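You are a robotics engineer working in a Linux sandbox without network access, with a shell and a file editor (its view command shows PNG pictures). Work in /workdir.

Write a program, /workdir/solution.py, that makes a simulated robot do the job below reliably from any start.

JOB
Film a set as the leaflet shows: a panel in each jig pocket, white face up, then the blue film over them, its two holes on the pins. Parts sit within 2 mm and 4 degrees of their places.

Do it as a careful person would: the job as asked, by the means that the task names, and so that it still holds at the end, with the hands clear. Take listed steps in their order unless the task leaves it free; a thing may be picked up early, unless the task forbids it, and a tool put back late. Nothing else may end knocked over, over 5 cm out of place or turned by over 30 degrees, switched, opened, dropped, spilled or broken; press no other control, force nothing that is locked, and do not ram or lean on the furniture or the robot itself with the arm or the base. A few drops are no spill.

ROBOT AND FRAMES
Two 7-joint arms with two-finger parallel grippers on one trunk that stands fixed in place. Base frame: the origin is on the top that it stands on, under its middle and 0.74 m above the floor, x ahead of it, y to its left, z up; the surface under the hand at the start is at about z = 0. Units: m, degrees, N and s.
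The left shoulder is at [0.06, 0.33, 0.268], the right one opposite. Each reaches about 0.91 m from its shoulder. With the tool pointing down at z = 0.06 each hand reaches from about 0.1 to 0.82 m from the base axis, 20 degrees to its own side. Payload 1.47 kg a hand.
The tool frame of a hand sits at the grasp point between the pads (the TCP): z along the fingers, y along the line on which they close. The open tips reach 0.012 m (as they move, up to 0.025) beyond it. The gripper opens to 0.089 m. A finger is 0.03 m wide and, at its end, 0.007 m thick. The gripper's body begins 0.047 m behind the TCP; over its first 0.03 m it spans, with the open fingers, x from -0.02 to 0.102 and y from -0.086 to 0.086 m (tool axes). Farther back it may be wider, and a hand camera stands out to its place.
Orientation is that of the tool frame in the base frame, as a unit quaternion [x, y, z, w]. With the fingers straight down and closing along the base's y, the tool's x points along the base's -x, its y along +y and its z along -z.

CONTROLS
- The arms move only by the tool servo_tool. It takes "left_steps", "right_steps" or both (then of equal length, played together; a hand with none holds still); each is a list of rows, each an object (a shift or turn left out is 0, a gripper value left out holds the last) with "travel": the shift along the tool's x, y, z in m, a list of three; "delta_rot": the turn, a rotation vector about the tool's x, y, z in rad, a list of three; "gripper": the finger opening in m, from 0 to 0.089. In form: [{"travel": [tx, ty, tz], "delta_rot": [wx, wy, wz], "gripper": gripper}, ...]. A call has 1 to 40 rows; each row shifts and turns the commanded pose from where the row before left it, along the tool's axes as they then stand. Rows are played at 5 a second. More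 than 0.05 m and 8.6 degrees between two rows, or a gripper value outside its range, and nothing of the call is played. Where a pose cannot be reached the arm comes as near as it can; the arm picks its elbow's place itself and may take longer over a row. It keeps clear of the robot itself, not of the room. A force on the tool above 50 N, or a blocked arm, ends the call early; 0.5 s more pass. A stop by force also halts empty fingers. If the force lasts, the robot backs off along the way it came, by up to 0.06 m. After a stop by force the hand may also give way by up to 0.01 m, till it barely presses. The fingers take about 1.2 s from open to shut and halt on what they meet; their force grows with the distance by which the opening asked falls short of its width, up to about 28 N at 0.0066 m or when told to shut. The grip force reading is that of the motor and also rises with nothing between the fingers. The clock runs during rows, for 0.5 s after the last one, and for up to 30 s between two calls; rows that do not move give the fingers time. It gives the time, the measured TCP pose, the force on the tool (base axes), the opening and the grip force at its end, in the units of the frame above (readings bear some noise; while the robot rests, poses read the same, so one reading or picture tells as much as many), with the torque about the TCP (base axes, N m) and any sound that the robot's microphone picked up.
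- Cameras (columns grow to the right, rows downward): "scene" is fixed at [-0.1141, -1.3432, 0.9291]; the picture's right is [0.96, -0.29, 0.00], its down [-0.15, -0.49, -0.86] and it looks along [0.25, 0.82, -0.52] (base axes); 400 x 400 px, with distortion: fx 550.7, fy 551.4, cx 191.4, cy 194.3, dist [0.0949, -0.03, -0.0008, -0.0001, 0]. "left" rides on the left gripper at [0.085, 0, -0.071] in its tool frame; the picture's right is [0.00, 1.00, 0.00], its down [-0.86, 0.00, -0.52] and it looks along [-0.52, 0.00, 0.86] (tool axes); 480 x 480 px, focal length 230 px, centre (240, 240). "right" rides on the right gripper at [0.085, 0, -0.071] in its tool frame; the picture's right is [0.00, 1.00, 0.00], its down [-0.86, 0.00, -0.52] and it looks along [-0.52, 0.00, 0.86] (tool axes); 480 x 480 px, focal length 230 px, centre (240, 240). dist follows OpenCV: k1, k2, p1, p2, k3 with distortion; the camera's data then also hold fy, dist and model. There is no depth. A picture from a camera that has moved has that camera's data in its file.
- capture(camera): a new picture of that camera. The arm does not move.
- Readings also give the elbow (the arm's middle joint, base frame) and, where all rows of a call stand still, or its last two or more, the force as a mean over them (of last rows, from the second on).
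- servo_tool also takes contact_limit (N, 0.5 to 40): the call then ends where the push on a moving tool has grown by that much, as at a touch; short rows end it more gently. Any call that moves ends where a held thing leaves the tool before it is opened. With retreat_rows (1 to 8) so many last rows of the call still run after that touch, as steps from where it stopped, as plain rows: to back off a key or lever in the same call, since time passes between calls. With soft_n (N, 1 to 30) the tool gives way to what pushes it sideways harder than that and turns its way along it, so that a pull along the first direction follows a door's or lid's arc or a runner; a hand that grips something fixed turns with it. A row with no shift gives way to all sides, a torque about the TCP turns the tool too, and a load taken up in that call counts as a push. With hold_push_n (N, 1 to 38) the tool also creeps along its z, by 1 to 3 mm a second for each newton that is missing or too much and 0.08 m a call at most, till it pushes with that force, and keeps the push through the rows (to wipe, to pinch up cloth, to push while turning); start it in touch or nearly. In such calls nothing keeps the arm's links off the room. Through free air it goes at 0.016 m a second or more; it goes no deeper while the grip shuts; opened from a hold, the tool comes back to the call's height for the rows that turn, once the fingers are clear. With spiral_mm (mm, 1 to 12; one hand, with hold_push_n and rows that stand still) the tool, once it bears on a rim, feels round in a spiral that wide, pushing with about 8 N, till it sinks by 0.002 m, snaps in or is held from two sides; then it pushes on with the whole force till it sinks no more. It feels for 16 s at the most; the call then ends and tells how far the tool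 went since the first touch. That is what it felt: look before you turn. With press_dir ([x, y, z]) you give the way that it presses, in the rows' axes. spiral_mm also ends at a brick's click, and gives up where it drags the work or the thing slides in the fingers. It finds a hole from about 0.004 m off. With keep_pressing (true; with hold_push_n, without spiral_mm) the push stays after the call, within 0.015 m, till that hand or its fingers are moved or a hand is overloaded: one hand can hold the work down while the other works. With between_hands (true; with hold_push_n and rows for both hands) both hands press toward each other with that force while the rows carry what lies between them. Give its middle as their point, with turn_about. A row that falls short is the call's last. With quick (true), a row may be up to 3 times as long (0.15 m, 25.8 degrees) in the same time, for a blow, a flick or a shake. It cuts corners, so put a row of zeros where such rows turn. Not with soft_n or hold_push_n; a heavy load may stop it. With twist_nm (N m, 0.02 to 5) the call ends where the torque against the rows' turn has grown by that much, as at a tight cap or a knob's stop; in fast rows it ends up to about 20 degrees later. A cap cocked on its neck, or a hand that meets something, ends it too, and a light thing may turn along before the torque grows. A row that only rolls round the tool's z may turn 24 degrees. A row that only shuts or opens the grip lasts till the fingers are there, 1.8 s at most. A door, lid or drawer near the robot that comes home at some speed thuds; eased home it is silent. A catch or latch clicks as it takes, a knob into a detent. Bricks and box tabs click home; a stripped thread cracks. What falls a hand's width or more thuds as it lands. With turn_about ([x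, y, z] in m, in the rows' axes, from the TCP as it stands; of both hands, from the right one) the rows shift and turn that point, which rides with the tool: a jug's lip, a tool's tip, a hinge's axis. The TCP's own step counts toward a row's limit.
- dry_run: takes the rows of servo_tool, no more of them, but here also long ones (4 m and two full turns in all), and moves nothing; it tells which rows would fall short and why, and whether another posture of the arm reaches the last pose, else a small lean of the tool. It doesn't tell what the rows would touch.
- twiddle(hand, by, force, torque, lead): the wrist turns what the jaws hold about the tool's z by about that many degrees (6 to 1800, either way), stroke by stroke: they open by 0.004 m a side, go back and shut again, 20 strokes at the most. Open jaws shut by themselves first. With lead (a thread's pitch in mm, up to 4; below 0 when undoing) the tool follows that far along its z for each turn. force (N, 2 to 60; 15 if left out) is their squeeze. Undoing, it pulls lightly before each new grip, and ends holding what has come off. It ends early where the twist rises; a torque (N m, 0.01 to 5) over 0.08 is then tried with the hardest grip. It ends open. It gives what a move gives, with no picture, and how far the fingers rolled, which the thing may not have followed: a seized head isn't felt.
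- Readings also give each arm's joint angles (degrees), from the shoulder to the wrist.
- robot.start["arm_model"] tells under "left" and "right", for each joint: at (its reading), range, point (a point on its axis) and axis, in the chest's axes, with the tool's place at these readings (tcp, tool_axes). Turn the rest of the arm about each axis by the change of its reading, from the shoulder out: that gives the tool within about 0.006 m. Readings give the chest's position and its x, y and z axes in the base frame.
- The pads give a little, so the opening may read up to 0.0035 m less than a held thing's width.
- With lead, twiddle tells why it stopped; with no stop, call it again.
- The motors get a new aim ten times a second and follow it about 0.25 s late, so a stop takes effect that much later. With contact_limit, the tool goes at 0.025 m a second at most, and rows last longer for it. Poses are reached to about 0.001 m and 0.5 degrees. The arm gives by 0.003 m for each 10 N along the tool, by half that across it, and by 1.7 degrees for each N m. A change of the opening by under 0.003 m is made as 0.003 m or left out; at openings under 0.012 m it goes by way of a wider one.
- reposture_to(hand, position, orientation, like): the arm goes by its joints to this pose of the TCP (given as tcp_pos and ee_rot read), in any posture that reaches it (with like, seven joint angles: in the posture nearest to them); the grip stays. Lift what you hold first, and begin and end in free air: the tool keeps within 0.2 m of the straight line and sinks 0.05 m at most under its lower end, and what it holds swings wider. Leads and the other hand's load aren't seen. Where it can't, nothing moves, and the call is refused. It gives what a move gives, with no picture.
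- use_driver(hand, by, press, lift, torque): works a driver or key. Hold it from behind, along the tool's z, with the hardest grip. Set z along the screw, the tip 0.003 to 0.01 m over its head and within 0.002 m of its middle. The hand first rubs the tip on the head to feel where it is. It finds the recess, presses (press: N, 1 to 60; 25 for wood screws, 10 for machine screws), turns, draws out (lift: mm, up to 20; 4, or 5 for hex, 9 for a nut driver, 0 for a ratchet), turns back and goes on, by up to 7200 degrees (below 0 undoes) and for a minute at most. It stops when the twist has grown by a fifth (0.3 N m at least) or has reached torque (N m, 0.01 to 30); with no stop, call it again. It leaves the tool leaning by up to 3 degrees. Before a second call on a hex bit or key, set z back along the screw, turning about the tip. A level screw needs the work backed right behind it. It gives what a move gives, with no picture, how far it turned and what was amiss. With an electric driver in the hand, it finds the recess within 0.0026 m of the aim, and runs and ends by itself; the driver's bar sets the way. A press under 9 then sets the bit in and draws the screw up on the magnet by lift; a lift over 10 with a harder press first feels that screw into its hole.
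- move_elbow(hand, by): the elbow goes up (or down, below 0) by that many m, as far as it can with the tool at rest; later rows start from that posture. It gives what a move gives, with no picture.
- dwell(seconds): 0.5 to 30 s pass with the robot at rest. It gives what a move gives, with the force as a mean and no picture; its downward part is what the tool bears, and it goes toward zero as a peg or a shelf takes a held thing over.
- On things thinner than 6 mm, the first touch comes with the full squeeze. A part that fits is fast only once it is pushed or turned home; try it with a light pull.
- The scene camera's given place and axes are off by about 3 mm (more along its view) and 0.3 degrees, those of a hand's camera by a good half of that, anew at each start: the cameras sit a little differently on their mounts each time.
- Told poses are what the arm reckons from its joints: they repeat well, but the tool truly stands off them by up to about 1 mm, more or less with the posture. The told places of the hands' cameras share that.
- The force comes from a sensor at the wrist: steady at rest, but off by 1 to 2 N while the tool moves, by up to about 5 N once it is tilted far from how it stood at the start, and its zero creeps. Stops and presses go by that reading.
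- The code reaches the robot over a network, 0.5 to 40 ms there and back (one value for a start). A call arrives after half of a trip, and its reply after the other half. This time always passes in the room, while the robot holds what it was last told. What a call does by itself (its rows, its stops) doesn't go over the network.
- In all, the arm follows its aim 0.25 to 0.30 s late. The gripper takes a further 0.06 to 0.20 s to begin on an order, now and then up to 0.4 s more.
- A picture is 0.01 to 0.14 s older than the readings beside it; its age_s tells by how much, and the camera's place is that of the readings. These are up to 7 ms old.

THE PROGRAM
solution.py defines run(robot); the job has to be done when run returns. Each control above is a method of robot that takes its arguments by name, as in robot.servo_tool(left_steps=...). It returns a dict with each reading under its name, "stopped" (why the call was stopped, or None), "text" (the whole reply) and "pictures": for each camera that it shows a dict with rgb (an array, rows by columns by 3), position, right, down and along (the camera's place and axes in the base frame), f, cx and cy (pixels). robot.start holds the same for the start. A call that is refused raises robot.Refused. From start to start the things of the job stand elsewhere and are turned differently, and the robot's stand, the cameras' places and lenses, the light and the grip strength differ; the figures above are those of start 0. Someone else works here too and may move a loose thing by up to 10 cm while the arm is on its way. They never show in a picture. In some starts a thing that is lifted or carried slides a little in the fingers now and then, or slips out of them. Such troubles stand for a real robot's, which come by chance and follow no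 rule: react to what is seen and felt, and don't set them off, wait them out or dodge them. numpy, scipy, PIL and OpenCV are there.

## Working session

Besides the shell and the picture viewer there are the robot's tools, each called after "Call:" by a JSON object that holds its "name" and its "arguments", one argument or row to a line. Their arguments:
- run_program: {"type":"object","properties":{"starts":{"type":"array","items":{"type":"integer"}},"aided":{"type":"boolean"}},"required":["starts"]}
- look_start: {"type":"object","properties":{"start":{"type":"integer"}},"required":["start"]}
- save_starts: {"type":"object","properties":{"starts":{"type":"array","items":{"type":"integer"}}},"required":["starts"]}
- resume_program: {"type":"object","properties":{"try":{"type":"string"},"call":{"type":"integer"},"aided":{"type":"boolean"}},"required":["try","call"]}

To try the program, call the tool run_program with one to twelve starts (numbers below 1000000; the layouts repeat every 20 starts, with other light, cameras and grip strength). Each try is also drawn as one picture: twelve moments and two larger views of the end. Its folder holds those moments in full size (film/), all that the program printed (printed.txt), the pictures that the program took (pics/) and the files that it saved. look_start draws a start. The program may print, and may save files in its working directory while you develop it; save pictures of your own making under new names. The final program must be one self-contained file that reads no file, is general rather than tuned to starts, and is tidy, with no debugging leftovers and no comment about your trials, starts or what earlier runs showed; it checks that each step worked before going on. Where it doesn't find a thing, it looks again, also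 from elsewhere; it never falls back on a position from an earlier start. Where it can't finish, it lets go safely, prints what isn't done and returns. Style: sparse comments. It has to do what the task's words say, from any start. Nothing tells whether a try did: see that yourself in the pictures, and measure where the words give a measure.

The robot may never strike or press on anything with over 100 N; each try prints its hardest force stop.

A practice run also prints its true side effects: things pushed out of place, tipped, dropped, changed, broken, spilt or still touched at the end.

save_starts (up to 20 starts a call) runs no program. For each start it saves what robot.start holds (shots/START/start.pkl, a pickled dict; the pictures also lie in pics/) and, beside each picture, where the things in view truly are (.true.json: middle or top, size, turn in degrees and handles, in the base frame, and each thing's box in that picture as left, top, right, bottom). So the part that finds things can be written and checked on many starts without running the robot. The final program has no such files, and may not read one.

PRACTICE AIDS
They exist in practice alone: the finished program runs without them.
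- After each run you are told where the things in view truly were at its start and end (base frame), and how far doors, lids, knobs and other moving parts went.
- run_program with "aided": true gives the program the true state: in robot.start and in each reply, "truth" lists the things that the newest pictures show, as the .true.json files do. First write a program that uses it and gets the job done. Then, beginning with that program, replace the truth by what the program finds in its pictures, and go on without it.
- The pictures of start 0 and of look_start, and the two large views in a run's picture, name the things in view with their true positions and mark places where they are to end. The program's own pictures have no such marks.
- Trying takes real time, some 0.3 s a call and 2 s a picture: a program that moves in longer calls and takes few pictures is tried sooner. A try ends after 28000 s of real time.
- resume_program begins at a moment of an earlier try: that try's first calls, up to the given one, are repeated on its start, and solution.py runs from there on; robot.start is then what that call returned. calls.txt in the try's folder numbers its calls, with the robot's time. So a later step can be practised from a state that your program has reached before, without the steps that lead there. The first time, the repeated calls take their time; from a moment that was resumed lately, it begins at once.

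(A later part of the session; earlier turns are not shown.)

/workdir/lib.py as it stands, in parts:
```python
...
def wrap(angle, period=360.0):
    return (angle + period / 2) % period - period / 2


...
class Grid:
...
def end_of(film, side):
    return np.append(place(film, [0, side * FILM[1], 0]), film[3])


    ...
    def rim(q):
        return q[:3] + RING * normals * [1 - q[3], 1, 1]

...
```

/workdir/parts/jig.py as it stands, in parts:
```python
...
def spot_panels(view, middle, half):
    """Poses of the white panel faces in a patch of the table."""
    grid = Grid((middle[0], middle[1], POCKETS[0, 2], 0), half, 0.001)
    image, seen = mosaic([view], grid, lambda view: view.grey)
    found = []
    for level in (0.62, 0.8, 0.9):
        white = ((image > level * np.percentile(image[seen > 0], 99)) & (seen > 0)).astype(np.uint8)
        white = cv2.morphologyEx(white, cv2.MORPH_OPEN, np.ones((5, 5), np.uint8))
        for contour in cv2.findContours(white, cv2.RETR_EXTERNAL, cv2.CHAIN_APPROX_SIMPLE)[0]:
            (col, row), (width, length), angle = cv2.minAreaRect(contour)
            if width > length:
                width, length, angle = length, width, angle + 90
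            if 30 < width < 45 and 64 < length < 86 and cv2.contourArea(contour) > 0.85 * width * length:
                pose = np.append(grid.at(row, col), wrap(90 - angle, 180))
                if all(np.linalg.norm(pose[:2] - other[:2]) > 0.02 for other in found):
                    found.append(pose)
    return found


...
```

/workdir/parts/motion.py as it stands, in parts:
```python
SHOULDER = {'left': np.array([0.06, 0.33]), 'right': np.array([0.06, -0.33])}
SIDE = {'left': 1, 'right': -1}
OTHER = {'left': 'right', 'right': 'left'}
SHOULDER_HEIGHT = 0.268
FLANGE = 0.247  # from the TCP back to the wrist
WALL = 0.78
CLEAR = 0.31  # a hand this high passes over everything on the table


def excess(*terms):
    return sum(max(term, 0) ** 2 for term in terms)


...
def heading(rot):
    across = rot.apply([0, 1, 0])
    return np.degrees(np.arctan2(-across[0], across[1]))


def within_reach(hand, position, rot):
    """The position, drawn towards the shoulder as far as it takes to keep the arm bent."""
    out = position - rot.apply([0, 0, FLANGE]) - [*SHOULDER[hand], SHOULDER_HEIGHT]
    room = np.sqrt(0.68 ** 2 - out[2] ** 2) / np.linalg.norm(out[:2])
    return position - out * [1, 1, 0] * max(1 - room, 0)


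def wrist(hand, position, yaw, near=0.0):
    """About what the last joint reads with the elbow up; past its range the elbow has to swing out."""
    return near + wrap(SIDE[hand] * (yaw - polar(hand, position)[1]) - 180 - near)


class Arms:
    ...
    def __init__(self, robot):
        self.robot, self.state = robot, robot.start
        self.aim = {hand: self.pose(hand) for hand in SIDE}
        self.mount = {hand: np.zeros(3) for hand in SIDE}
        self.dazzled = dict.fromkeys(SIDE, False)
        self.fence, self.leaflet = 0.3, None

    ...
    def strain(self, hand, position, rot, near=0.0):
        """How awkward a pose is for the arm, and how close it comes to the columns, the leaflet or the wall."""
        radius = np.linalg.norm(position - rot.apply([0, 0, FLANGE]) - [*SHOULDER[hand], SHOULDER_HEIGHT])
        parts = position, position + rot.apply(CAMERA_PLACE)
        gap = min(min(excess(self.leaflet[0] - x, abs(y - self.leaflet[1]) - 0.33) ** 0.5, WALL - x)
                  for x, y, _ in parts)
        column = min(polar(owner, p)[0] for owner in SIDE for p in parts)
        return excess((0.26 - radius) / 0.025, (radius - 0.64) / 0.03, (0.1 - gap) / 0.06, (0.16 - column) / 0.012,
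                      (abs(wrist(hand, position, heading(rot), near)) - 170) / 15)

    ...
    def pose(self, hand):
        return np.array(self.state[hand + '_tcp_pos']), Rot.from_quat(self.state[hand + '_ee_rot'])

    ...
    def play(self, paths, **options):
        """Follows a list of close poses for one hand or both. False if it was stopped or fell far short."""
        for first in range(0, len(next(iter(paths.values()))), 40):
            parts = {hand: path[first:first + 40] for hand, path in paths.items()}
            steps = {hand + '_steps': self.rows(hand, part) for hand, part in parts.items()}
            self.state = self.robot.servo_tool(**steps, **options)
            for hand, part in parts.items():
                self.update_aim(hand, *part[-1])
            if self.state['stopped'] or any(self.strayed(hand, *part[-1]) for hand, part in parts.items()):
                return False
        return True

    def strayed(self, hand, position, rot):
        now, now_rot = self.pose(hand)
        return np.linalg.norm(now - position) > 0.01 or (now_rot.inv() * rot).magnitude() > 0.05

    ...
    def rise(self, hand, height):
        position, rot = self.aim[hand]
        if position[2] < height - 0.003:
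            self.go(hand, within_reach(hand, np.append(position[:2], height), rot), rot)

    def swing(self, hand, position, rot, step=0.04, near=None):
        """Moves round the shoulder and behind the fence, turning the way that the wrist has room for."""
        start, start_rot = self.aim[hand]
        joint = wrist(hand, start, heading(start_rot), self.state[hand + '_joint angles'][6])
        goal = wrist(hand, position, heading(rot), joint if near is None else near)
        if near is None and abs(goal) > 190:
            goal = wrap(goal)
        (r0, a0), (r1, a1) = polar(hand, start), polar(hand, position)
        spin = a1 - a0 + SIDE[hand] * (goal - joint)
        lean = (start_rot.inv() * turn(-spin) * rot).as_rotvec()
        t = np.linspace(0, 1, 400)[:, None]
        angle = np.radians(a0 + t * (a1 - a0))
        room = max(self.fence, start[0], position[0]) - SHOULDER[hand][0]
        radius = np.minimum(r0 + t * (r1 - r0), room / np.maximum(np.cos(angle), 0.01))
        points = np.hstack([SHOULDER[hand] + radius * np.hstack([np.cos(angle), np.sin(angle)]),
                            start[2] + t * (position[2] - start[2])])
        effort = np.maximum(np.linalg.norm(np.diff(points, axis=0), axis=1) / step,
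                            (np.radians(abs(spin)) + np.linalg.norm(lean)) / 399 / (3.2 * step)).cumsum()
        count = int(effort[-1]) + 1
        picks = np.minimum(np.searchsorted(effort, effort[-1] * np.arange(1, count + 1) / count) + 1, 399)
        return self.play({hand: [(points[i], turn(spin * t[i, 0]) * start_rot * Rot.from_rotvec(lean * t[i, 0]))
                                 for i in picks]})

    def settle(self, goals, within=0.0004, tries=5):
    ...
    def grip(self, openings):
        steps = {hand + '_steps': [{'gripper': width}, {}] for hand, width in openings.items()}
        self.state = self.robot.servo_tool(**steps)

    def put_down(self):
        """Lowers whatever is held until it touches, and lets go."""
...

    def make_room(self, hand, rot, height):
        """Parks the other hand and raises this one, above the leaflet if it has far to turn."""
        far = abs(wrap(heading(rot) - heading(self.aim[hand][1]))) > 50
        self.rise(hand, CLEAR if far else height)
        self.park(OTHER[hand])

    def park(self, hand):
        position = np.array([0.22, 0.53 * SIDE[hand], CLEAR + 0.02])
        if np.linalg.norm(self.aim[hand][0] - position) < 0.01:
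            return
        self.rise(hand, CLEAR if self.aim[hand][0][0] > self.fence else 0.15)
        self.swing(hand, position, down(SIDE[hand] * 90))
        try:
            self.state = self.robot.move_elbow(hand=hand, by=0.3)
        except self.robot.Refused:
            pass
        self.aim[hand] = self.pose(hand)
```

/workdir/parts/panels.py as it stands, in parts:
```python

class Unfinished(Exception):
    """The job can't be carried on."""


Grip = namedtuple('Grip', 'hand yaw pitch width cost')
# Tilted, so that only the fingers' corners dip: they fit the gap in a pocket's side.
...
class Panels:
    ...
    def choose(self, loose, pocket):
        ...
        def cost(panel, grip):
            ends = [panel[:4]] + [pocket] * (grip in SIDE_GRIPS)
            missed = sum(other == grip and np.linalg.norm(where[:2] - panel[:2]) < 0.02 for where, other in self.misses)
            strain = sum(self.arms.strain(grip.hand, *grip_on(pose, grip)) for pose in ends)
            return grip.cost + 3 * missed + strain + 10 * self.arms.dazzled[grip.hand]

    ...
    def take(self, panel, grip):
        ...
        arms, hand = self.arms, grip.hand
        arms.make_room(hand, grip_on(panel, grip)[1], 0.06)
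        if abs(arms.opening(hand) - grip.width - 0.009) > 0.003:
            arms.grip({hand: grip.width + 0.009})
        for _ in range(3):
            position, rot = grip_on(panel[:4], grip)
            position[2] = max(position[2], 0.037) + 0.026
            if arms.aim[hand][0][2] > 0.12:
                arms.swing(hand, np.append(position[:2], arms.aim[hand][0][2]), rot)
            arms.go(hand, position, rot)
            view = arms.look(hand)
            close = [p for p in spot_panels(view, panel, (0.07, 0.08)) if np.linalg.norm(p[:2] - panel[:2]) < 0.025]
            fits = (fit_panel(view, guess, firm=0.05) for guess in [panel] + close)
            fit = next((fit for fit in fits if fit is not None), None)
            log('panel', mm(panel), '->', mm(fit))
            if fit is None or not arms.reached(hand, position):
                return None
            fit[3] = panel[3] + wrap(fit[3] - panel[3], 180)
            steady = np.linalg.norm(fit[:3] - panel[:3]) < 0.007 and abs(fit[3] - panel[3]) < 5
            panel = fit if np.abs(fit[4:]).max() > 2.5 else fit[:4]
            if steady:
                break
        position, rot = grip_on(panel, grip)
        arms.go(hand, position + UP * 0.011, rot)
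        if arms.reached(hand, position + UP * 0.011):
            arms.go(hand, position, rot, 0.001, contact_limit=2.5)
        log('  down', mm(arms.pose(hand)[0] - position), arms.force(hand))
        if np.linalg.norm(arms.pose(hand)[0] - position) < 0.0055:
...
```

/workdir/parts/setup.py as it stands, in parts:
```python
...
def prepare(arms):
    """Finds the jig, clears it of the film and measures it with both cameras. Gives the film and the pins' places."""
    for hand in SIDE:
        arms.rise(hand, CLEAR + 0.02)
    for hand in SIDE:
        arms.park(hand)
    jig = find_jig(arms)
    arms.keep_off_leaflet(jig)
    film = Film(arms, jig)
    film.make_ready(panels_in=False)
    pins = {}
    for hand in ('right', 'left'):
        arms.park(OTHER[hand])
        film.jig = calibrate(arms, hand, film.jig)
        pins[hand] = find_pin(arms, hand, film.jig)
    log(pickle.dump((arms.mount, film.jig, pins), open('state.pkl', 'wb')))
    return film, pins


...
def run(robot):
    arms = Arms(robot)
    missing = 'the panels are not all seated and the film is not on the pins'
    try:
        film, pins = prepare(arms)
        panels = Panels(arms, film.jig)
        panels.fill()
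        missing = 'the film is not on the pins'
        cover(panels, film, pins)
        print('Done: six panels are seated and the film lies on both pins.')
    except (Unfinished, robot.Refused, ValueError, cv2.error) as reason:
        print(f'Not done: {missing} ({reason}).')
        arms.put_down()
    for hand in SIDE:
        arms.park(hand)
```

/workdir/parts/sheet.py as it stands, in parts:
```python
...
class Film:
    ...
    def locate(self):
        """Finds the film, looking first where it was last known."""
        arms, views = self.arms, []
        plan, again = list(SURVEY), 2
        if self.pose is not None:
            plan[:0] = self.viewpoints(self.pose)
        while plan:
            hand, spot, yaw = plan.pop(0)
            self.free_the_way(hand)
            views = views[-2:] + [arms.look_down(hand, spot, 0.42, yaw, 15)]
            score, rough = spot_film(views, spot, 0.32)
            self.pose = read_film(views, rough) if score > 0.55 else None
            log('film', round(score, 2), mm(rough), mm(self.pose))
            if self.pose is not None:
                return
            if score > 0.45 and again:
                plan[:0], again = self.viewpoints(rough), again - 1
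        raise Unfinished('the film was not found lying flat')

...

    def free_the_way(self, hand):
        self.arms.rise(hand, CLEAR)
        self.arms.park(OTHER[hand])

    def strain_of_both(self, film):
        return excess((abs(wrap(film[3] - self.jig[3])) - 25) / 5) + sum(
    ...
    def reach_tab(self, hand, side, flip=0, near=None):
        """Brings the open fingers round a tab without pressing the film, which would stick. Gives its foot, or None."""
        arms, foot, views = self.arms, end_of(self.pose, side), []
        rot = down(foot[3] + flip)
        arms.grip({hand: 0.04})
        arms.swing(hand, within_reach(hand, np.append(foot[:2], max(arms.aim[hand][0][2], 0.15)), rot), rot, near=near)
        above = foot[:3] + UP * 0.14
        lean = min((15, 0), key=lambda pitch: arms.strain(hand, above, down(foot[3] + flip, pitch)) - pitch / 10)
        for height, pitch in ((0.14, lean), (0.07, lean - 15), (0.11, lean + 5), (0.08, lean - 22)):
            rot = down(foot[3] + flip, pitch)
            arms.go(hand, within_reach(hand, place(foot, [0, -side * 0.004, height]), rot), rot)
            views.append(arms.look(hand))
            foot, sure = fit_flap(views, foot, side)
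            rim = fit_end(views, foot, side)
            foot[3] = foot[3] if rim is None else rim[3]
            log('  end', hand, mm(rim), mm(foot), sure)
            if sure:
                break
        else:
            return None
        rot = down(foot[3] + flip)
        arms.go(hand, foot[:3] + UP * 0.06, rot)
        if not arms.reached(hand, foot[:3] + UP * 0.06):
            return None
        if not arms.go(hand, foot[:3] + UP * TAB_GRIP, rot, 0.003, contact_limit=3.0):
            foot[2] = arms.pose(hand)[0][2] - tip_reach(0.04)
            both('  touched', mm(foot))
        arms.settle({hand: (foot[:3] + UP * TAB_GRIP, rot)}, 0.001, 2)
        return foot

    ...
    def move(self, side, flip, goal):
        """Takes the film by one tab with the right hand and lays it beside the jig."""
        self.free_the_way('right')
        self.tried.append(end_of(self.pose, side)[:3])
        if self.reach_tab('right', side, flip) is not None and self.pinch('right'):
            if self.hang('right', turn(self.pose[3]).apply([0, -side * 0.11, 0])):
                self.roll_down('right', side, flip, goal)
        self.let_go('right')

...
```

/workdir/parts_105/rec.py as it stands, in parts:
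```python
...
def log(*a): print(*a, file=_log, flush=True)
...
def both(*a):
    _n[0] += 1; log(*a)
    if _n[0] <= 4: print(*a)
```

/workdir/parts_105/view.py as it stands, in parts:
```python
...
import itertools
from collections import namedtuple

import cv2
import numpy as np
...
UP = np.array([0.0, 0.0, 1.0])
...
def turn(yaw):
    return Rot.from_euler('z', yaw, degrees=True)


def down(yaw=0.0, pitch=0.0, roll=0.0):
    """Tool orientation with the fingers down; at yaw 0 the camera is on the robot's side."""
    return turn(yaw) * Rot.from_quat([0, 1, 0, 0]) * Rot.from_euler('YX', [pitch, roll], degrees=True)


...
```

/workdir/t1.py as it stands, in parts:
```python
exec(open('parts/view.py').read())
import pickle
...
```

```bash
cd /workdir && grep -l "short\] .* 220\. *-\?530\." runs/0[5-9]*/log.txt runs/10*/log.txt 2>/dev/null; grep -h "stretched\|at its end" runs/05[6-9]*/log.txt runs/06*/log.txt runs/104*/log.txt | cut -c1-170 | head -20
python - <<'E'
def sub(f, old, new):
    s=open(f).read(); assert s.count(old)==1, (f, old, s.count(old)); open(f,'w').write(s.replace(old,new))
sub('parts/jig.py', '''    found = []
    for level in (0.62, 0.8, 0.9):
        white = ((image > level * np.percentile(image[seen > 0], 99)) & (seen > 0)).astype(np.uint8)
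''', '''    if not seen.any():
        return []
    found = []
    for level in (0.62, 0.8, 0.9):
        white = ((image > level * np.percentile(image[seen > 0], 99)) & (seen > 0)).astype(np.uint8)
''')
sub('parts/motion.py', '''def within_reach(hand, position, rot):
    """The position, drawn towards the shoulder as far as it takes to keep the arm bent."""
    out = position - rot.apply([0, 0, FLANGE]) - [*SHOULDER[hand], SHOULDER_HEIGHT]
    room = np.sqrt(0.68 ** 2 - out[2] ** 2) / np.linalg.norm(out[:2])
    return position - out * [1, 1, 0] * max(1 - room, 0)
''', '''def stretch(hand, position, rot):
    """From the shoulder to the wrist."""
    return position - rot.apply([0, 0, FLANGE]) - [*SHOULDER[hand], SHOULDER_HEIGHT]


def within_reach(hand, position, rot, limit=REACH):
    """The position, drawn towards the shoulder as far as it takes to keep the arm bent."""
    out = stretch(hand, position, rot)
    room = np.sqrt(limit ** 2 - out[..., 2:] ** 2) / np.linalg.norm(out[..., :2], axis=-1, keepdims=True)
    return position - out * [1, 1, 0] * np.maximum(1 - room, 0)
''')
sub('parts/motion.py', '''WALL = 0.78
''', '''REACH = 0.68  # from the shoulder to the wrist; much further and the elbow locks
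WALL = 0.78
''')
sub('parts/motion.py', '''        radius = np.linalg.norm(position - rot.apply([0, 0, FLANGE]) - [*SHOULDER[hand], SHOULDER_HEIGHT])
''', '''        radius = np.linalg.norm(stretch(hand, position, rot))
''')
sub('parts/motion.py', '''                            start[2] + t * (position[2] - start[2])])
''', '''                            start[2] + t * (position[2] - start[2])])
        rots = Rot.from_rotvec(np.radians(spin) * t * UP) * start_rot * Rot.from_rotvec(lean * t)
        ends = np.linalg.norm(stretch(hand, points, rots)[[0, -1]], axis=1)
        points = within_reach(hand, points, rots, max(REACH, *ends))
''')
sub('parts/motion.py', '''        return self.play({hand: [(points[i], turn(spin * t[i, 0]) * start_rot * Rot.from_rotvec(lean * t[i, 0]))
                                 for i in picks]})
''', '''        return self.play({hand: [(points[i], rots[i]) for i in picks]})
''')
sub('parts/motion.py', '''        position = np.array([0.22, 0.53 * SIDE[hand], CLEAR + 0.02])
        if np.linalg.norm(self.aim[hand][0] - position) < 0.01:
            return
        self.rise(hand, CLEAR if self.aim[hand][0][0] > self.fence else 0.15)
        self.swing(hand, position, down(SIDE[hand] * 90))
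        try:
            self.state = self.robot.move_elbow(hand=hand, by=0.3)
        except self.robot.Refused:
            pass
''', '''        """Takes a hand out of the other's way, by its joints if the arm has got stuck."""
        position, rot = np.array([0.22, 0.53 * SIDE[hand], CLEAR + 0.02]), down(SIDE[hand] * 90)
        if np.linalg.norm(self.aim[hand][0] - position) < 0.01:
            return
        self.rise(hand, CLEAR if self.aim[hand][0][0] > self.fence else 0.15)
        self.swing(hand, position, rot)
        if np.linalg.norm(self.pose(hand)[0] - position) > 0.05:
            both('  REPOSTURE', hand)
            self.state = self.robot.reposture_to(hand=hand, position=position.tolist(),
                                                 orientation=rot.as_quat().tolist(),
                                                 like=list(self.robot.start[hand + '_joint angles']))
        with suppress(self.robot.Refused):
            self.state = self.robot.move_elbow(hand=hand, by=0.3)
''')
sub('parts/view.py', '''from collections import namedtuple
''', '''from collections import namedtuple
from contextlib import suppress
''')
sub('parts/panels.py', '''                arms.swing(hand, np.append(position[:2], arms.aim[hand][0][2]), rot)
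''', '''                arms.swing(hand, within_reach(hand, np.append(position[:2], arms.aim[hand][0][2]), rot), rot)
''')
sub('parts/setup.py', '''    for hand in SIDE:
        arms.park(hand)
''' + '', '''    for hand in SIDE:
        arms.park(hand)
''') if False else None
s=open('parts/setup.py').read()
old='''        arms.put_down()
    for hand in SIDE:
        arms.park(hand)
'''
assert old in s
open('parts/setup.py','w').write(s.replace(old,'''        arms.put_down()
    for hand in SIDE:
        with suppress(robot.Refused):
            arms.park(hand)
'''))
E
bash build.sh
```

```text
runs/073_start91/log.txt
```

Call:
{"name": "run_program", "arguments": {
  "starts": [139]
}}

```text
start 139: the program ran to its end; ended at 972 s after 643 calls; force stops 0; side effects: none; picture: runs/111_start139/film.png
truly, at the start (base frame, m): framed light panel middle [0.328, 0.244, 0.014], turned -88.0 degrees; framed light panel middle [0.317, 0.149, 0.014], turned -90.0 degrees; framed light panel middle [0.249, 0.252, 0.014], turned -92.0 degrees; framed light panel middle [0.261, 0.154, 0.014], turned -93.0 degrees; framed light panel middle [0.186, 0.246, 0.014], turned -93.0 degrees; framed light panel middle [0.176, 0.148, 0.014], turned -82.0 degrees; blue tabbed film middle [-0.013, -0.539, 0.013], turned -34.0 degrees; filming leaflet middle [0.488, -0.019, 0.133], turned -86.0 degrees
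truly, at the end (base frame, m): framed light panel middle [0.194, -0.024, 0.014], turned -90.0 degrees; framed light panel middle [0.306, -0.024, 0.014], turned -90.0 degrees; framed light panel middle [0.251, -0.116, 0.014], turned -90.0 degrees; framed light panel middle [0.306, -0.117, 0.014], turned -90.0 degrees; framed light panel middle [0.194, -0.116, 0.014], turned -90.0 degrees; framed light panel middle [0.249, -0.023, 0.014], turned -90.0 degrees; blue tabbed film middle [0.277, 0.185, 0.019], turned -102.0 degrees
  [short] right [177.5  196.06 309.8 ] 23.2 11.2 (row 24: the arm would meet the other arm; short by 0.009 m and 4.0 degrees) [49.8, 36.0, 44.6, 60.1, -20.2, 111.7, -168.0]
  [short] right [187.49 246.29  63.  ] 257.2 11.2 (row 1: the arm would meet the other arm; short by 0.037 m and 2.0 degrees) [49.8, 35.9, 44.6, 60.2, -20.2, 111.6, -168.0]
  [short] right [185.96 246.03 310.4 ] 93.6 31.5 (row 11: the arm would meet the other arm; short by 0.006 m and 2.0 degrees) [-63.6, 12.0, 151.0, 124.0, -48.3, 54.9, 83.6]
  [short] right [185.96 246.03  63.  ] 264.6 31.6 (row 1: the arm would meet the other arm; short by 0.038 m and 4.0 degrees) [-63.7, 12.2, 151.0, 124.1, -48.3, 54.8, 83.5]
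Not done: the film is not on the pins (it could not be brought onto them).
```

```bash
cd /workdir && grep -v "\[view\]" runs/111_start139/log.txt | grep -E "choose|short|placed|LOST|REPO|film|end |laid|lay|check|ring|lift" | cut -c1-170 | head -90
```

```text
film 0.02 [ 100. -588.    5.  -90.] None
film 0.78 [  -8. -536.    5.   54.] [ -11.47 -537.19    2.74   56.03]
choose [318. 149.  15.   0.] Grip(hand='right', yaw=-90, pitch=20, width=0.038, cost=3) [10.2, 10.7, 12.2, 3.2, 4.2, 8.5, 16.2, 20.7, 6.3, 6.3]
  placed (array([ 0.24, -0.44, -0.06]), array([ 0.35,  0.25, -0.06])) True
choose [262. 155.  15.  -2.] Grip(hand='right', yaw=-90, pitch=20, width=0.038, cost=3) [12.1, 10.6, 12.5, 3.1, 4.1, 7.1, 16.0, 25.9, 6.0, 6.0]
  placed (array([-0.21, -0.21, -0.3 ]), array([ 0.2 ,  1.02, -0.31])) True
choose [178. 148.  15.   8.] Grip(hand='right', yaw=-90, pitch=20, width=0.038, cost=3) [31.5, 10.5, 12.0, 3.0, 4.0, 5.1, 16.0, 18.2, 6.0, 6.0]
  placed (array([-0.57,  0.88,  1.95]), array([ 0.22,  0.34, -0.1 ])) True
choose [250. 252.  15.   0.] Grip(hand='right', yaw=-90, pitch=20, width=0.038, cost=3) [17.7, 10.7, 12.0, 4.4, 7.2, 24.2, 16.0, 56.6, 8.9, 6.0]
  placed (array([0.53, 0.26, 0.65]), array([0.13, 0.7 , 0.14])) True
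choose [187. 246.  15.  -3.] Grip(hand='right', yaw=90, pitch=20, width=0.038, cost=4) [36.9, 19.7, 13.4, 8.0, 5.6, 20.0, 17.5, 52.7, 7.6, 6.5]
  [short] right [177.5  196.06 309.8 ] 23.2 11.2 (row 24: the arm would meet the other arm; short by 0.009 m and 4.0 degrees) [49.8, 36.0, 44.6, 60.1, -20.2, 111.7, -168.
  [short] right [187.49 246.29  63.  ] 257.2 11.2 (row 1: the arm would meet the other arm; short by 0.037 m and 2.0 degrees) [49.8, 35.9, 44.6, 60.2, -20.2, 111.6, -168.
choose [329. 244.  15.   2.] Grip(hand='right', yaw=-90, pitch=20, width=0.038, cost=3) [10.4, 10.9, 12.4, 3.4, 9.8, 28.4, 16.4, 37.4, 16.2, 6.6]
  placed (array([ 0.39, -0.63, -0.13]), array([ 0.17, -0.09,  0.08])) True
choose [187. 246.  15.  -3.] Grip(hand='right', yaw=180, pitch=45, width=0.077, cost=6) [37.1, 19.8, 13.4, 16.9, 8.7, 20.0, 17.6, 52.6, 7.6, 6.5]
  [short] right [185.96 246.03 310.4 ] 93.6 31.5 (row 11: the arm would meet the other arm; short by 0.006 m and 2.0 degrees) [-63.6, 12.0, 151.0, 124.0, -48.3, 54.9, 83.
  [short] right [185.96 246.03  63.  ] 264.6 31.6 (row 1: the arm would meet the other arm; short by 0.038 m and 4.0 degrees) [-63.7, 12.2, 151.0, 124.1, -48.3, 54.8, 83.
choose [188. 246.  15.  -3.] Grip(hand='right', yaw=0, pitch=45, width=0.077, cost=6) [36.8, 19.6, 13.4, 16.7, 8.6, 20.0, 17.5, 52.8, 7.6, 9.5]
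  [short] right [188.81 246.04  63.  ] 224.1 0.2 (row 2: the arm would meet the other arm; short by 0.033 m and 0.0 degrees) [-101.1, -39.9, 148.1, 62.8, 56.8, 108.7, -12
choose [187. 246.  15.  -3.] Grip(hand='right', yaw=90, pitch=20, width=0.038, cost=4) [36.8, 19.7, 13.4, 16.7, 8.7, 20.1, 17.6, 53.0, 10.6, 9.5]
  [short] right [175.62 187.09 329.7 ] 11.8 1.9 (row 29: the arm would meet the other arm; short by 0.012 m and 2.0 degrees) [48.1, 43.8, 62.5, 52.2, -35.4, 120.4, -170.6
  [short] right [187.46 246.61  63.  ] 273.7 1.9 (row 1: the arm would meet the other arm; short by 0.038 m and 0.0 degrees) [47.9, 43.7, 62.7, 52.7, -35.3, 120.1, -170.5
choose [187. 246.  15.  -3.] Grip(hand='right', yaw=180, pitch=45, width=0.077, cost=6) [36.9, 19.7, 13.4, 16.7, 11.6, 20.0, 17.5, 52.7, 10.6, 9.5]
  [short] right [186.2  246.07 330.4 ] 65.9 4.8 (row 24: the arm would meet the other arm; short by 0.029 m and 2.0 degrees) [55.0, 15.2, 37.4, 93.8, -53.2, 80.1, 102.2]
  [short] right [186.2  246.07  63.  ] 272.6 5.0 (row 1: the arm would meet the other arm; short by 0.038 m and 1.0 degrees) [55.0, 15.2, 37.3, 93.9, -53.3, 79.9, 102.3]
choose [187. 246.  15.  -3.] Grip(hand='right', yaw=0, pitch=45, width=0.077, cost=6) [36.9, 19.8, 13.4, 16.7, 11.7, 20.1, 17.6, 53.0, 10.6, 12.5]
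  [short] right [188.65 246.41  63.  ] 223.8 0.4 (row 2: the arm would meet the other arm; short by 0.033 m and 0.0 degrees) [38.7, 41.0, 37.9, 65.8, 19.5, 92.9, -106.2]
choose [187. 246.  15.  -2.] Grip(hand='right', yaw=90, pitch=20, width=0.038, cost=4) [37.1, 19.8, 13.4, 16.9, 11.6, 20.0, 17.5, 52.4, 13.6, 12.5]
  [short] right [175.61 187.41 329.2 ] 11.6 1.7 (row 30: the arm would meet the other arm; short by 0.011 m and 2.0 degrees) [-69.4, -57.4, 88.8, 49.6, 51.1, 127.2, 139.8
  [short] right [187.24 246.18  63.  ] 274.0 1.7 (row 1: the arm would meet the other arm; short by 0.038 m and 0.0 degrees) [-69.1, -57.4, 88.6, 50.1, 51.1, 127.0, 139.6
choose [187. 246.  15.  -3.] Grip(hand='right', yaw=180, pitch=45, width=0.077, cost=6) [36.7, 19.7, 13.4, 16.7, 14.7, 20.1, 17.6, 53.4, 13.6, 12.5]
  [short] right [185.95 246.34 329.6 ] 67.1 4.9 (row 24: the arm would meet the other arm; short by 0.03 m and 2.0 degrees) [41.3, 20.0, 55.6, 93.3, -59.3, 85.2, 105.5]
  [short] right [185.95 246.34  63.  ] 270.7 4.9 (row 1: the arm would meet the other arm; short by 0.039 m and 1.0 degrees) [41.3, 19.9, 55.5, 93.3, -59.3, 85.2, 105.4]
choose [187. 246.  15.  -3.] Grip(hand='left', yaw=-90, pitch=40, width=0.038, cost=2) [36.9, 19.7, 13.4, 16.7, 14.7, 20.0, 17.5, 52.8, 13.6, 15.5]
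  [short] left [ 195.23 -122.74   64.09] 24.1 0.6 (row 10: the arm would meet the other arm; short by 0.025 m and 0.0 degrees) [73.5, 41.1, 3.6, 87.7, -10.9, 90.6, 170.6]
choose [188. 247.  15.  -2.] Grip(hand='right', yaw=0, pitch=45, width=0.077, cost=6) [37.1, 19.8, 16.4, 16.9, 14.7, 20.1, 17.6, 52.6, 13.6, 15.5]
choose [270. 244.  15.  -2.] Grip(hand='right', yaw=180, pitch=45, width=0.077, cost=6) [13.5, 10.5, 12.0, 11.7, 7.1, 24.0, 16.0, 54.1, 8.6, 6.0]
  [short] right [268.5  244.42  63.  ] 204.3 0.2 (row 2: the arm would meet the other arm; short by 0.013 m and 0.0 degrees) [49.6, 31.1, 48.1, 87.8, -67.6, 86.5, 112.4]
choose [269. 245.  15.  -3.] Grip(hand='right', yaw=90, pitch=20, width=0.038, cost=4) [13.5, 10.5, 12.0, 11.7, 7.1, 24.1, 16.0, 54.7, 8.5, 9.0]
  placed (array([-0.16,  0.12,  0.19]), array([-0.05, -0.06,  0.23])) True
film 0.89 [ -15.47 -537.19    5.     54.  ] [ -13.56 -538.74    3.5    55.99]
  end right [  75.06 -597.82    1.17   55.97] [  74.31 -598.01    3.5    55.97] False
  end right [  75.02 -597.76    1.22   56.02] [  74.87 -597.61    1.     56.02] True
  [short] right [279.07 221.4  218.05] 843.8 95.5 stopped in row 8 (right hand): the held thing left the tool; the commanded pose is now the [-46.8, -54.0, -36.0, 152.6, 
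  laid 0.0 [-0.2  0.2  0. ] [-197.65 -667.15  208.  ]
film 0.91 [  31. -579.    5.   78.] [  31.37 -580.06    5.69   76.79]
  end right [ 135.19 -603.63    2.05   76.66] [ 134.93 -604.85    5.55   76.66] False
  end right [ 134.79 -603.97    1.72   76.63] [ 134.92 -604.86    5.55   76.63] False
  end right [ 134.93 -604.05    1.73   76.62] [ 134.92 -604.86    5.55   76.62] False
  end right [ 134.84 -604.17    1.76   76.61] [ 133.59 -611.01    1.     76.61] True
  laid 0.0007 [0.4 0.3 1.2] [-0.85  5.85 33.7 ]
film 0.79 [274.38 183.9    5.   -10.  ] [277.46 185.47  18.8  -11.75]
  end left [298.56 289.19  15.25 -11.95] [299.05 289.24  18.8  -11.95] False
  end left [298.84 288.95  13.98 -12.07] [299.05 289.24  18.8  -12.07] False
  end left [298.8  289.04  14.09 -12.09] [299.05 289.24  18.8  -12.09] False
  end left [298.96 288.92  14.07 -12.07] [299.05 289.24  18.8  -12.07] False
film 0.77 [273.46 185.47   5.   -10.  ] [276.24 186.03  14.22 -11.48]
  end left [298.73 289.41  14.75 -12.08] [297.33 289.91  14.22 -12.08] False
  end left [305.28 287.81   7.49 -11.99] [302.5  287.89  18.32 -11.99] False
  end left [298.71 289.15  13.89 -11.96] [297.42 288.89  15.22 -11.96] False
  end left [298.73 289.08  13.77 -11.96] [302.15 287.99  18.83 -11.96] False
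film 0.77 [276.24 186.03   5.   -10.  ] [276.42 185.7   14.46 -11.51]
  end left [304.14 288.24   5.42 -11.88] [297.58 289.57  14.46 -11.88] False
  end left [298.88 288.85  13.74 -12.06] [297.58 289.57  14.46 -12.06] False
  end left [298.92 288.89  13.75 -12.08] [297.58 289.57  14.46 -12.08] False
  end left [299.   288.83  13.57 -12.11] [297.58 289.57  14.46 -12.11] False
film 0.77 [276.42 185.7    5.   -10.  ] [276.27 185.79  13.52 -11.44]
  end left None [297.29 289.69  13.52 -11.44] False
  end left [305.7  287.69   2.6  -12.17] [297.29 289.69  13.52 -12.17] False
  end left [298.83 288.92  13.8  -12.14] [297.29 289.69  13.52 -12.14] False
  end left [299.05 288.84  13.66 -12.12] [297.29 289.69  13.52 -12.12] False
film 0.79 [276.27 185.79   5.   -10.  ] [277.82 185.23  18.46 -11.79]
  end left [298.58 289.4   15.79 -11.92] [299.47 289.    18.46 -11.92] False
  end left [298.72 289.01  14.16 -12.  ] [299.47 289.    18.46 -12.  ] False
  end left [298.81 288.97  14.12 -12.07] [299.47 289.    18.46 -12.07] False
  end left [298.9  288.83  13.9  -12.03] [299.47 289.    18.46 -12.03] False
film 0.78 [273.82 185.23   5.   -10.  ] [277.48 185.71  17.89 -11.62]
  end left [304.02 288.25   5.33 -11.98] [298.83 289.54  17.89 -11.98] False
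  end left [298.41 288.84  14.37 -12.06] [298.83 289.54  17.89 -12.06] False
  end left [298.59 289.03  14.37 -11.99] [298.83 289.54  17.89 -11.99] False
  end left [298.7  288.9   14.15 -12.02] [298.83 289.54  17.89 -12.02] False
film 0.78 [277.48 185.71   5.   -10.  ] [277.64 185.52  18.36 -11.83]
  end left None [299.38 289.27  18.36 -11.83] False
  end left [298.98 288.84  14.05 -11.98] [299.38 289.27  18.36 -11.98] False
  end left [299.22 288.85  13.65 -11.99] [299.38 289.27  18.36 -11.99] False
  end left [304.56 287.81   8.62 -12.01] [299.38 289.27  18.36 -12.01] False
film 0.78 [277.64 185.52   5.   -14.  ] [277.63 185.33  18.2  -11.89]
  end left [304.1  288.16   5.88 -11.97] [299.48 289.05  18.2  -11.97] False
  end left [304.15 287.98   8.2  -12.01] [299.48 289.05  18.2  -12.01] False
```

```bash
cd /workdir && python - <<'E'
def sub(f, old, new):
    s=open(f).read(); assert s.count(old)==1, (f, old, s.count(old)); open(f,'w').write(s.replace(old,new))
sub('parts/panels.py', '10 * self.arms.dazzled[grip.hand]', '5 * self.arms.dazzled[grip.hand]')
sub('parts/sheet.py', '''        arms, foot, views = self.arms, end_of(self.pose, side), []
''', '''        arms, foot, views, rims = self.arms, end_of(self.pose, side), [], []
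''')
sub('parts/sheet.py', '''            foot[3] = foot[3] if rim is None else rim[3]
''', '''            if rim is not None:
                foot[3], rims = rim[3], rims + [rim]
''')
sub('parts/sheet.py', '''        else:
            return None
        rot = down(foot[3] + flip)
''', '''        else:  # glare hides the flap: go by the film's rim
            steady = [a for a, b in itertools.combinations(rims[::-1], 2) if np.linalg.norm((a - b)[:3]) < 0.002]
            if not steady:
                return None
            foot = steady[0]
        rot = down(foot[3] + flip)
''')
E
bash build.sh
```

```text
(no output)
```

Call:
{"name": "run_program", "arguments": {
  "starts": [139]
}}

```text
start 139: the program ran to its end; ended at 503 s after 330 calls; force stops 0; side effects: none; picture: runs/112_start139/film.png
truly, at the start (base frame, m): framed light panel middle [0.328, 0.244, 0.014], turned -88.0 degrees; framed light panel middle [0.317, 0.149, 0.014], turned -90.0 degrees; framed light panel middle [0.249, 0.252, 0.014], turned -92.0 degrees; framed light panel middle [0.261, 0.154, 0.014], turned -93.0 degrees; framed light panel middle [0.186, 0.246, 0.014], turned -93.0 degrees; framed light panel middle [0.176, 0.148, 0.014], turned -82.0 degrees; blue tabbed film middle [-0.013, -0.539, 0.013], turned -34.0 degrees; filming leaflet middle [0.488, -0.019, 0.133], turned -86.0 degrees
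truly, at the end (base frame, m): framed light panel middle [0.194, -0.024, 0.014], turned -90.0 degrees; framed light panel middle [0.306, -0.024, 0.014], turned -90.0 degrees; framed light panel middle [0.25, -0.117, 0.014], turned -90.0 degrees; framed light panel middle [0.306, -0.116, 0.014], turned -90.0 degrees; framed light panel middle [0.194, -0.116, 0.014], turned -90.0 degrees; framed light panel middle [0.25, -0.024, 0.014], turned -90.0 degrees; blue tabbed film middle [-0.013, -0.539, 0.013], turned -34.0 degrees
  [short] right [177.13 196.16 309.65] 24.0 10.9 (row 24: the arm would meet the other arm; short by 0.009 m and 4.0 degrees) [39.2, 50.9, 79.2, 57.7, -42.9, 120.6, -155.8]
  [short] right [187.07 246.25  63.  ] 255.6 11.0 (row 1: the arm would meet the other arm; short by 0.035 m and 1.0 degrees) [39.0, 51.0, 79.2, 58.0, -42.8, 120.4, -155.6]
  [short] right [185.88 245.71 310.1 ] 93.1 32.4 (row 12: the arm would meet the other arm; short by 0.012 m and 4.0 degrees) [-65.8, 11.5, 152.8, 123.6, -45.9, 54.7, 81.6]
  [short] right [185.88 245.71  63.  ] 263.8 32.3 (row 1: the arm would meet the other arm; short by 0.038 m and 5.0 degrees) [-65.7, 11.5, 152.7, 123.5, -45.8, 54.8, 81.4]
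Not done: the film is not on the pins (the film could not be laid out beside the jig).
```

```bash
cd /workdir && grep -v "\[view\]" runs/112_start139/log.txt | grep -E "choose|short|placed|LOST|REPO|film|end |laid|lay|check|ring|lift" | cut -c1-150 | head -110
```

```text
film 0.02 [ 100. -588.    5.  -90.] None
film 0.78 [  -8. -536.    5.   54.] [ -11.15 -537.35    2.51   56.02]
choose [318. 149.  15.   0.] Grip(hand='right', yaw=-90, pitch=20, width=0.038, cost=3) [5.2, 5.7, 7.2, 3.2, 4.2, 8.5, 11.2, 15.6, 6.3, 6.3]
  placed (array([-0.15,  0.01,  0.08]), array([ 0.07,  1.06, -0.22])) True
choose [261. 154.  15.  -2.] Grip(hand='right', yaw=-90, pitch=20, width=0.038, cost=3) [7.1, 5.6, 7.5, 3.1, 4.1, 7.0, 11.0, 20.8, 6.0, 6.0]
  placed (array([-0.43,  0.34, -0.18]), array([ 0.17, -0.21, -0.29])) True
choose [177. 148.  15.   8.] Grip(hand='right', yaw=-90, pitch=20, width=0.038, cost=3) [26.4, 5.5, 7.0, 3.0, 4.0, 5.1, 11.0, 13.3, 6.0, 6.0]
  placed (array([-0.42,  0.14,  0.36]), array([-0.  , -0.31, -0.58])) True
choose [250. 252.  15.  -2.] Grip(hand='right', yaw=-90, pitch=20, width=0.038, cost=3) [12.4, 5.7, 7.0, 4.4, 7.2, 24.5, 11.0, 53.6, 8.4, 6.0]
  placed (array([-0.33, -0.4 , -0.06]), array([ 0.07,  1.14, -0.2 ])) True
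choose [187. 246.  15.  -3.] Grip(hand='right', yaw=90, pitch=20, width=0.038, cost=4) [32.0, 14.8, 8.4, 8.1, 5.7, 20.0, 12.6, 47.9, 7.6, 6.5]
  [short] right [177.13 196.16 309.65] 24.0 10.9 (row 24: the arm would meet the other arm; short by 0.009 m and 4.0 degrees) [39.2, 50.9, 79.2, 57.7,
  [short] right [187.07 246.25  63.  ] 255.6 11.0 (row 1: the arm would meet the other arm; short by 0.035 m and 1.0 degrees) [39.0, 51.0, 79.2, 58.0,
choose [329. 243.  15.   2.] Grip(hand='right', yaw=-90, pitch=20, width=0.038, cost=3) [5.4, 5.9, 7.4, 3.4, 9.9, 28.6, 11.4, 32.8, 15.9, 6.6]
  placed (array([-0.12, -0.4 , -0.11]), array([ 0.29, -0.17, -0.31])) True
choose [187. 246.  15.  -3.] Grip(hand='right', yaw=180, pitch=45, width=0.077, cost=6) [31.9, 14.7, 8.4, 16.8, 8.6, 19.9, 12.5, 47.8, 7.6, 6.5]
  [short] right [185.88 245.71 310.1 ] 93.1 32.4 (row 12: the arm would meet the other arm; short by 0.012 m and 4.0 degrees) [-65.8, 11.5, 152.8, 123
  [short] right [185.88 245.71  63.  ] 263.8 32.3 (row 1: the arm would meet the other arm; short by 0.038 m and 5.0 degrees) [-65.7, 11.5, 152.7, 123
choose [188. 246.  15.  -3.] Grip(hand='right', yaw=0, pitch=45, width=0.077, cost=6) [31.6, 14.5, 8.3, 16.6, 8.7, 20.0, 12.5, 48.1, 7.5, 9.5]
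  [short] right [188.89 246.1   63.  ] 224.8 0.3 (row 2: the arm would meet the other arm; short by 0.032 m and 0.0 degrees) [-100.9, -39.7, 148.2, 63
choose [187. 246.  15.  -3.] Grip(hand='left', yaw=-90, pitch=40, width=0.038, cost=2) [31.9, 14.6, 8.3, 16.7, 8.6, 19.9, 12.5, 47.6, 10.5, 9.5]
  placed None False
  placed None False
choose [ 194. -116.   19.   -0.] Grip(hand='right', yaw=90, pitch=20, width=0.038, cost=4) [5.0, 5.5, 7.0, 20.4, 4.0, 5.0, 11.0, 11.0, 6.0, 7.8]
  placed (array([-0.46,  0.02,  0.9 ]), array([ 0.2 , -1.  , -0.53])) True
film 0.91 [ -15.15 -537.35    5.     54.  ] [ -13.08 -538.8     4.04   55.99]
  end right [  75.82 -598.34    1.83   56.06] [  75.36 -599.04    3.9    56.06] False
  [short] right [  72.04 -596.81   73.9 ] 59.7 12.6 (row 1: joint 1, 2 at its end (1 is at the shoulder); short by 0.024 m and 5.0 degrees) [-175.4, 1
  end right [  75.76 -598.46    1.7    56.07] [  75.27 -598.36    1.     56.07] True
  [short] right [  75.27 -598.36   61.  ] 70.2 12.0 (row 1: joint 1, 2 at its end (1 is at the shoulder); short by 0.034 m and 6.0 degrees) [-175.1, 1
film 0.92 [ -13.08 -538.8     5.     54.  ] [ -13.31 -538.74    4.44   55.95]
  [short] right [ -97.82 -481.63  144.44] 122.5 0.4 (row 2: joint 1, 2 at its end (1 is at the shoulder); short by 0.012 m and 0.0 degrees) [-175.7, 1
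  end right [-100.62 -479.43    2.81   56.  ] [-100.57 -480.34    4.33   56.  ] False
  [short] right [ -97.25 -482.58   74.33] 192.5 14.7 (row 1: joint 1, 2 at its end (1 is at the shoulder); short by 0.038 m and 3.0 degrees) [-175.8, 
  end right [-100.75 -479.51    3.3    56.02] [-100.57 -480.34    4.33   56.02] False
  [short] right [ -97.25 -482.58  114.33] 152.5 5.3 (row 1: joint 1, 2 at its end (1 is at the shoulder); short by 0.038 m and 1.0 degrees) [-175.8, 1
  end right [-100.81 -479.52    3.3    56.01] [-100.93 -480.04    4.32   56.01] True
  [short] right [-100.93 -480.04   64.32] 201.7 0.4 (row 1: joint 1, 2 at its end (1 is at the shoulder); short by 0.033 m and 0.0 degrees) [-175.7, 1
film 0.92 [ -13.31 -538.74    5.     54.  ] [ -13.32 -538.79    4.31   55.96]
  end right [  75.76 -598.32    1.62   56.16] [  75.08 -599.04    4.17   56.16] False
  [short] right [  71.76 -596.81   74.17] 59.3 12.4 (row 1: joint 1, 2 at its end (1 is at the shoulder); short by 0.013 m and 3.0 degrees) [-175.3, 1
  end right [  75.73 -598.44    1.57   56.07] [  75.49 -599.33    4.17   56.07] True
  [short] right [  75.49 -599.33   64.17] 67.5 12.4 (row 1: joint 1, 2 at its end (1 is at the shoulder); short by 0.032 m and 6.0 degrees) [-175.3, 1
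film 0.92 [ -13.32 -538.79    5.     54.  ] [ -13.39 -538.71    4.14   55.97]
  [short] right [ -97.92 -481.62  144.14] 122.3 0.2 (row 2: joint 1, 2 at its end (1 is at the shoulder); short by 0.012 m and 0.0 degrees) [-175.9, 1
  end right [-100.66 -479.29    3.19   55.93] [-101.09 -480.06    4.02   55.93] False
  [short] right [ -97.78 -482.3    74.02] 192.8 14.9 (row 1: joint 1, 2 at its end (1 is at the shoulder); short by 0.038 m and 3.0 degrees) [-175.8, 
  end right [-100.71 -479.51    2.8    55.99] [-100.32 -479.58    1.     55.99] True
  [short] right [-100.32 -479.58   61.  ] 205.8 0.1 (row 1: joint 1, 2 at its end (1 is at the shoulder); short by 0.034 m and 0.0 degrees) [-175.8, 1
film 0.92 [ -13.39 -538.71    5.     54.  ] [ -13.09 -538.58    4.43   55.98]
  end right [  75.6  -598.6     1.89   55.99] [  75.09 -599.21    4.16   55.99] False
  [short] right [  71.77 -596.98   74.16] 59.1 12.5 (row 1: joint 1, 2 at its end (1 is at the shoulder); short by 0.013 m and 3.0 degrees) [-175.6, 1
  end right [  75.63 -598.63    1.82   56.  ] [  75.11 -599.22    4.16   56.  ] True
  [short] right [  75.11 -599.22   64.16] 67.1 12.0 (row 1: joint 1, 2 at its end (1 is at the shoulder); short by 0.032 m and 6.0 degrees) [-175.3, 1
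film 0.92 [ -13.09 -538.58    5.     54.  ] [ -13.37 -538.83    4.3    55.98]
  [short] right [ -97.91 -481.76  144.3 ] 122.7 0.3 (row 2: joint 1, 2 at its end (1 is at the shoulder); short by 0.012 m and 0.0 degrees) [-175.2, 1
  end right [-101.13 -479.54    3.83   55.94] [-101.02 -480.17    4.18   55.94] False
  [short] right [ -97.71 -482.41   74.18] 192.8 14.7 (row 1: joint 1, 2 at its end (1 is at the shoulder); short by 0.038 m and 3.0 degrees) [-175.3, 
  end right [-101.11 -479.49    3.03   55.94] [-100.99 -480.16    4.18   55.94] True
  [short] right [-100.99 -480.16   64.18] 202.2 0.6 (row 1: joint 1, 2 at its end (1 is at the shoulder); short by 0.033 m and 0.0 degrees) [-175.3, 1
film 0.92 [ -13.37 -538.83    5.     54.  ] [ -13.28 -538.82    4.11   55.97]
  end right [  75.61 -598.14    2.03   55.96] [  75.41 -598.73    4.11   55.96] False
  [short] right [  72.09 -596.49   74.11] 59.9 12.5 (row 1: joint 1, 2 at its end (1 is at the shoulder); short by 0.013 m and 3.0 degrees) [-175.1, 1
  end right [  75.6  -598.42    1.73   55.99] [  75.2  -598.24    1.     55.99] True
  [short] right [  75.2  -598.24   61.  ] 70.6 12.0 (row 1: joint 1, 2 at its end (1 is at the shoulder); short by 0.034 m and 6.0 degrees) [-175.5, 1
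film 0.92 [ -13.28 -538.82    5.     54.  ] [ -13.35 -538.82    4.13   55.97]
  [short] right [ -97.89 -481.74  144.13] 122.9 0.3 (row 2: joint 1, 2 at its end (1 is at the shoulder); short by 0.011 m and 0.0 degrees) [-175.3, 1
  end right [-100.58 -479.49    2.25   55.98] [-101.01 -480.16    4.01   55.98] False
  [short] right [ -97.7  -482.4    74.01] 193.0 15.0 (row 1: joint 1, 2 at its end (1 is at the shoulder); short by 0.038 m and 3.0 degrees) [-175.3, 
  end right [-100.54 -479.41    1.99   56.01] [-101.   -480.17    4.01   56.01] True
  [short] right [-101.   -480.17   64.01] 201.9 0.3 (row 1: joint 1, 2 at its end (1 is at the shoulder); short by 0.033 m and 0.0 degrees) [-175.3, 1
film 0.92 [ -13.35 -538.82    5.     54.  ] [ -13.24 -538.88    4.47   55.95]
  end right [  75.91 -598.47    1.8    56.01] [  75.56 -599.45    4.34   56.01] False
  [short] right [  72.24 -597.21   74.34] 58.6 12.6 (row 1: joint 1, 2 at its end (1 is at the shoulder); short by 0.024 m and 5.0 degrees) [-175.5, 1
  end right [  75.85 -598.45    1.7    56.  ] [  75.56 -599.45    4.34   56.  ] True
  [short] right [  75.56 -599.45   64.34] 66.5 12.1 (row 1: joint 1, 2 at its end (1 is at the shoulder); short by 0.032 m and 6.0 degrees) [-175.1, 1
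film 0.92 [ -13.24 -538.88    5.     54.  ] [ -13.34 -538.87    4.12   55.96]
  [short] right [ -97.86 -481.77  144.12] 122.5 0.2 (row 2: joint 1, 2 at its end (1 is at the shoulder); short by 0.012 m and 0.0 degrees) [-175.7, 1
  end right [-101.1  -479.71    3.45   56.02] [-101.02 -480.21    4.01   56.02] False
  [short] right [ -97.7  -482.44   74.01] 192.9 14.9 (row 1: joint 1, 2 at its end (1 is at the shoulder); short by 0.038 m and 3.0 degrees) [-175.7, 
  end right [-100.91 -479.74    3.31   56.11] [-101.04 -480.19    4.01   56.11] True
  [short] right [-101.04 -480.19   64.01] 202.9 0.5 (row 1: joint 1, 2 at its end (1 is at the shoulder); short by 0.033 m and 0.0 degrees) [-175.7, 1
film 0.92 [ -13.34 -538.87    5.     54.  ] [ -13.31 -538.89    4.2    55.96]
```

```bash
cd /workdir && python - <<'E'
def sub(f, old, new, n=1):
    s=open(f).read(); assert s.count(old)==n, (f, old, s.count(old)); open(f,'w').write(s.replace(old,new))
sub('parts/panels.py', '''class Unfinished(Exception):
    """The job can't be carried on."""


''', '')
sub('parts/motion.py', '''def excess(*terms):''', '''class Unfinished(Exception):
    """The job can't be carried on."""


def excess(*terms):''')
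sub('parts/motion.py', '''        self.dazzled = dict.fromkeys(SIDE, False)
''', '''        self.dazzled, self.cramped = dict.fromkeys(SIDE, False), dict.fromkeys(SIDE, False)
''')
sub('parts/motion.py', '''            if self.state['stopped'] or any(self.strayed(hand, *part[-1]) for hand, part in parts.items()):
                return False
''', '''            if self.state['stopped']:
                return False
            short = {hand: True for hand, part in parts.items() if self.strayed(hand, *part[-1])}
            if short:
                self.cramped.update(short)
                return False
''')
s=open('parts/motion.py').read()
i=s.index('    def make_room(self')
s=s[:i]+'''    def make_room(self, hand, rot=None, height=CLEAR):
        """Parks the other hand and raises this one, above the leaflet if it has far to turn."""
        far = rot is None or abs(wrap(heading(rot) - heading(self.aim[hand][1]))) > 50
        self.rise(hand, CLEAR if far else height)
        self.park(OTHER[hand])
        if self.cramped[hand]:
            self.park(hand)

    def park(self, hand):
        """Takes a hand out of the other's way. An arm that has fallen short of a pose gets its first posture back."""
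        position, rot = np.array([0.22, 0.53 * SIDE[hand], CLEAR + 0.02]), down(SIDE[hand] * 90)
        if np.linalg.norm(self.aim[hand][0] - position) < 0.01 and not self.cramped[hand]:
            return
        self.rise(hand, CLEAR if self.aim[hand][0][0] > self.fence else 0.15)
        self.swing(hand, position, rot)
        with suppress(self.robot.Refused):
            if self.cramped[hand]:
                log('  REPOSTURE', hand, self.state[hand + '_joint angles'])
                self.state = self.robot.reposture_to(hand=hand, position=position.tolist(),
                                                     orientation=rot.as_quat().tolist(),
                                                     like=list(self.robot.start[hand + '_joint angles']))
                log('  REPOSTURED', hand, self.state[hand + '_joint angles'])
            self.state = self.robot.move_elbow(hand=hand, by=0.3)
        self.aim[hand], self.cramped[hand] = self.pose(hand), False
        if np.linalg.norm(self.aim[hand][0] - position) > 0.1:
            raise Unfinished(f'the {hand} arm is stuck')
'''
open('parts/motion.py','w').write(s)
sub('parts/sheet.py', '''    def free_the_way(self, hand):
        self.arms.rise(hand, CLEAR)
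        self.arms.park(OTHER[hand])

''', '')
sub('parts/sheet.py', "            self.free_the_way(hand)\n", "            arms.make_room(hand)\n")
sub('parts/sheet.py', "        self.free_the_way('right')\n", "        self.arms.make_room('right')\n")
sub('parts/setup.py', "with suppress(robot.Refused):", "with suppress(Unfinished, robot.Refused):")
E
grep -n free_the_way parts/*.py; bash build.sh
```

```text
(no output)
```

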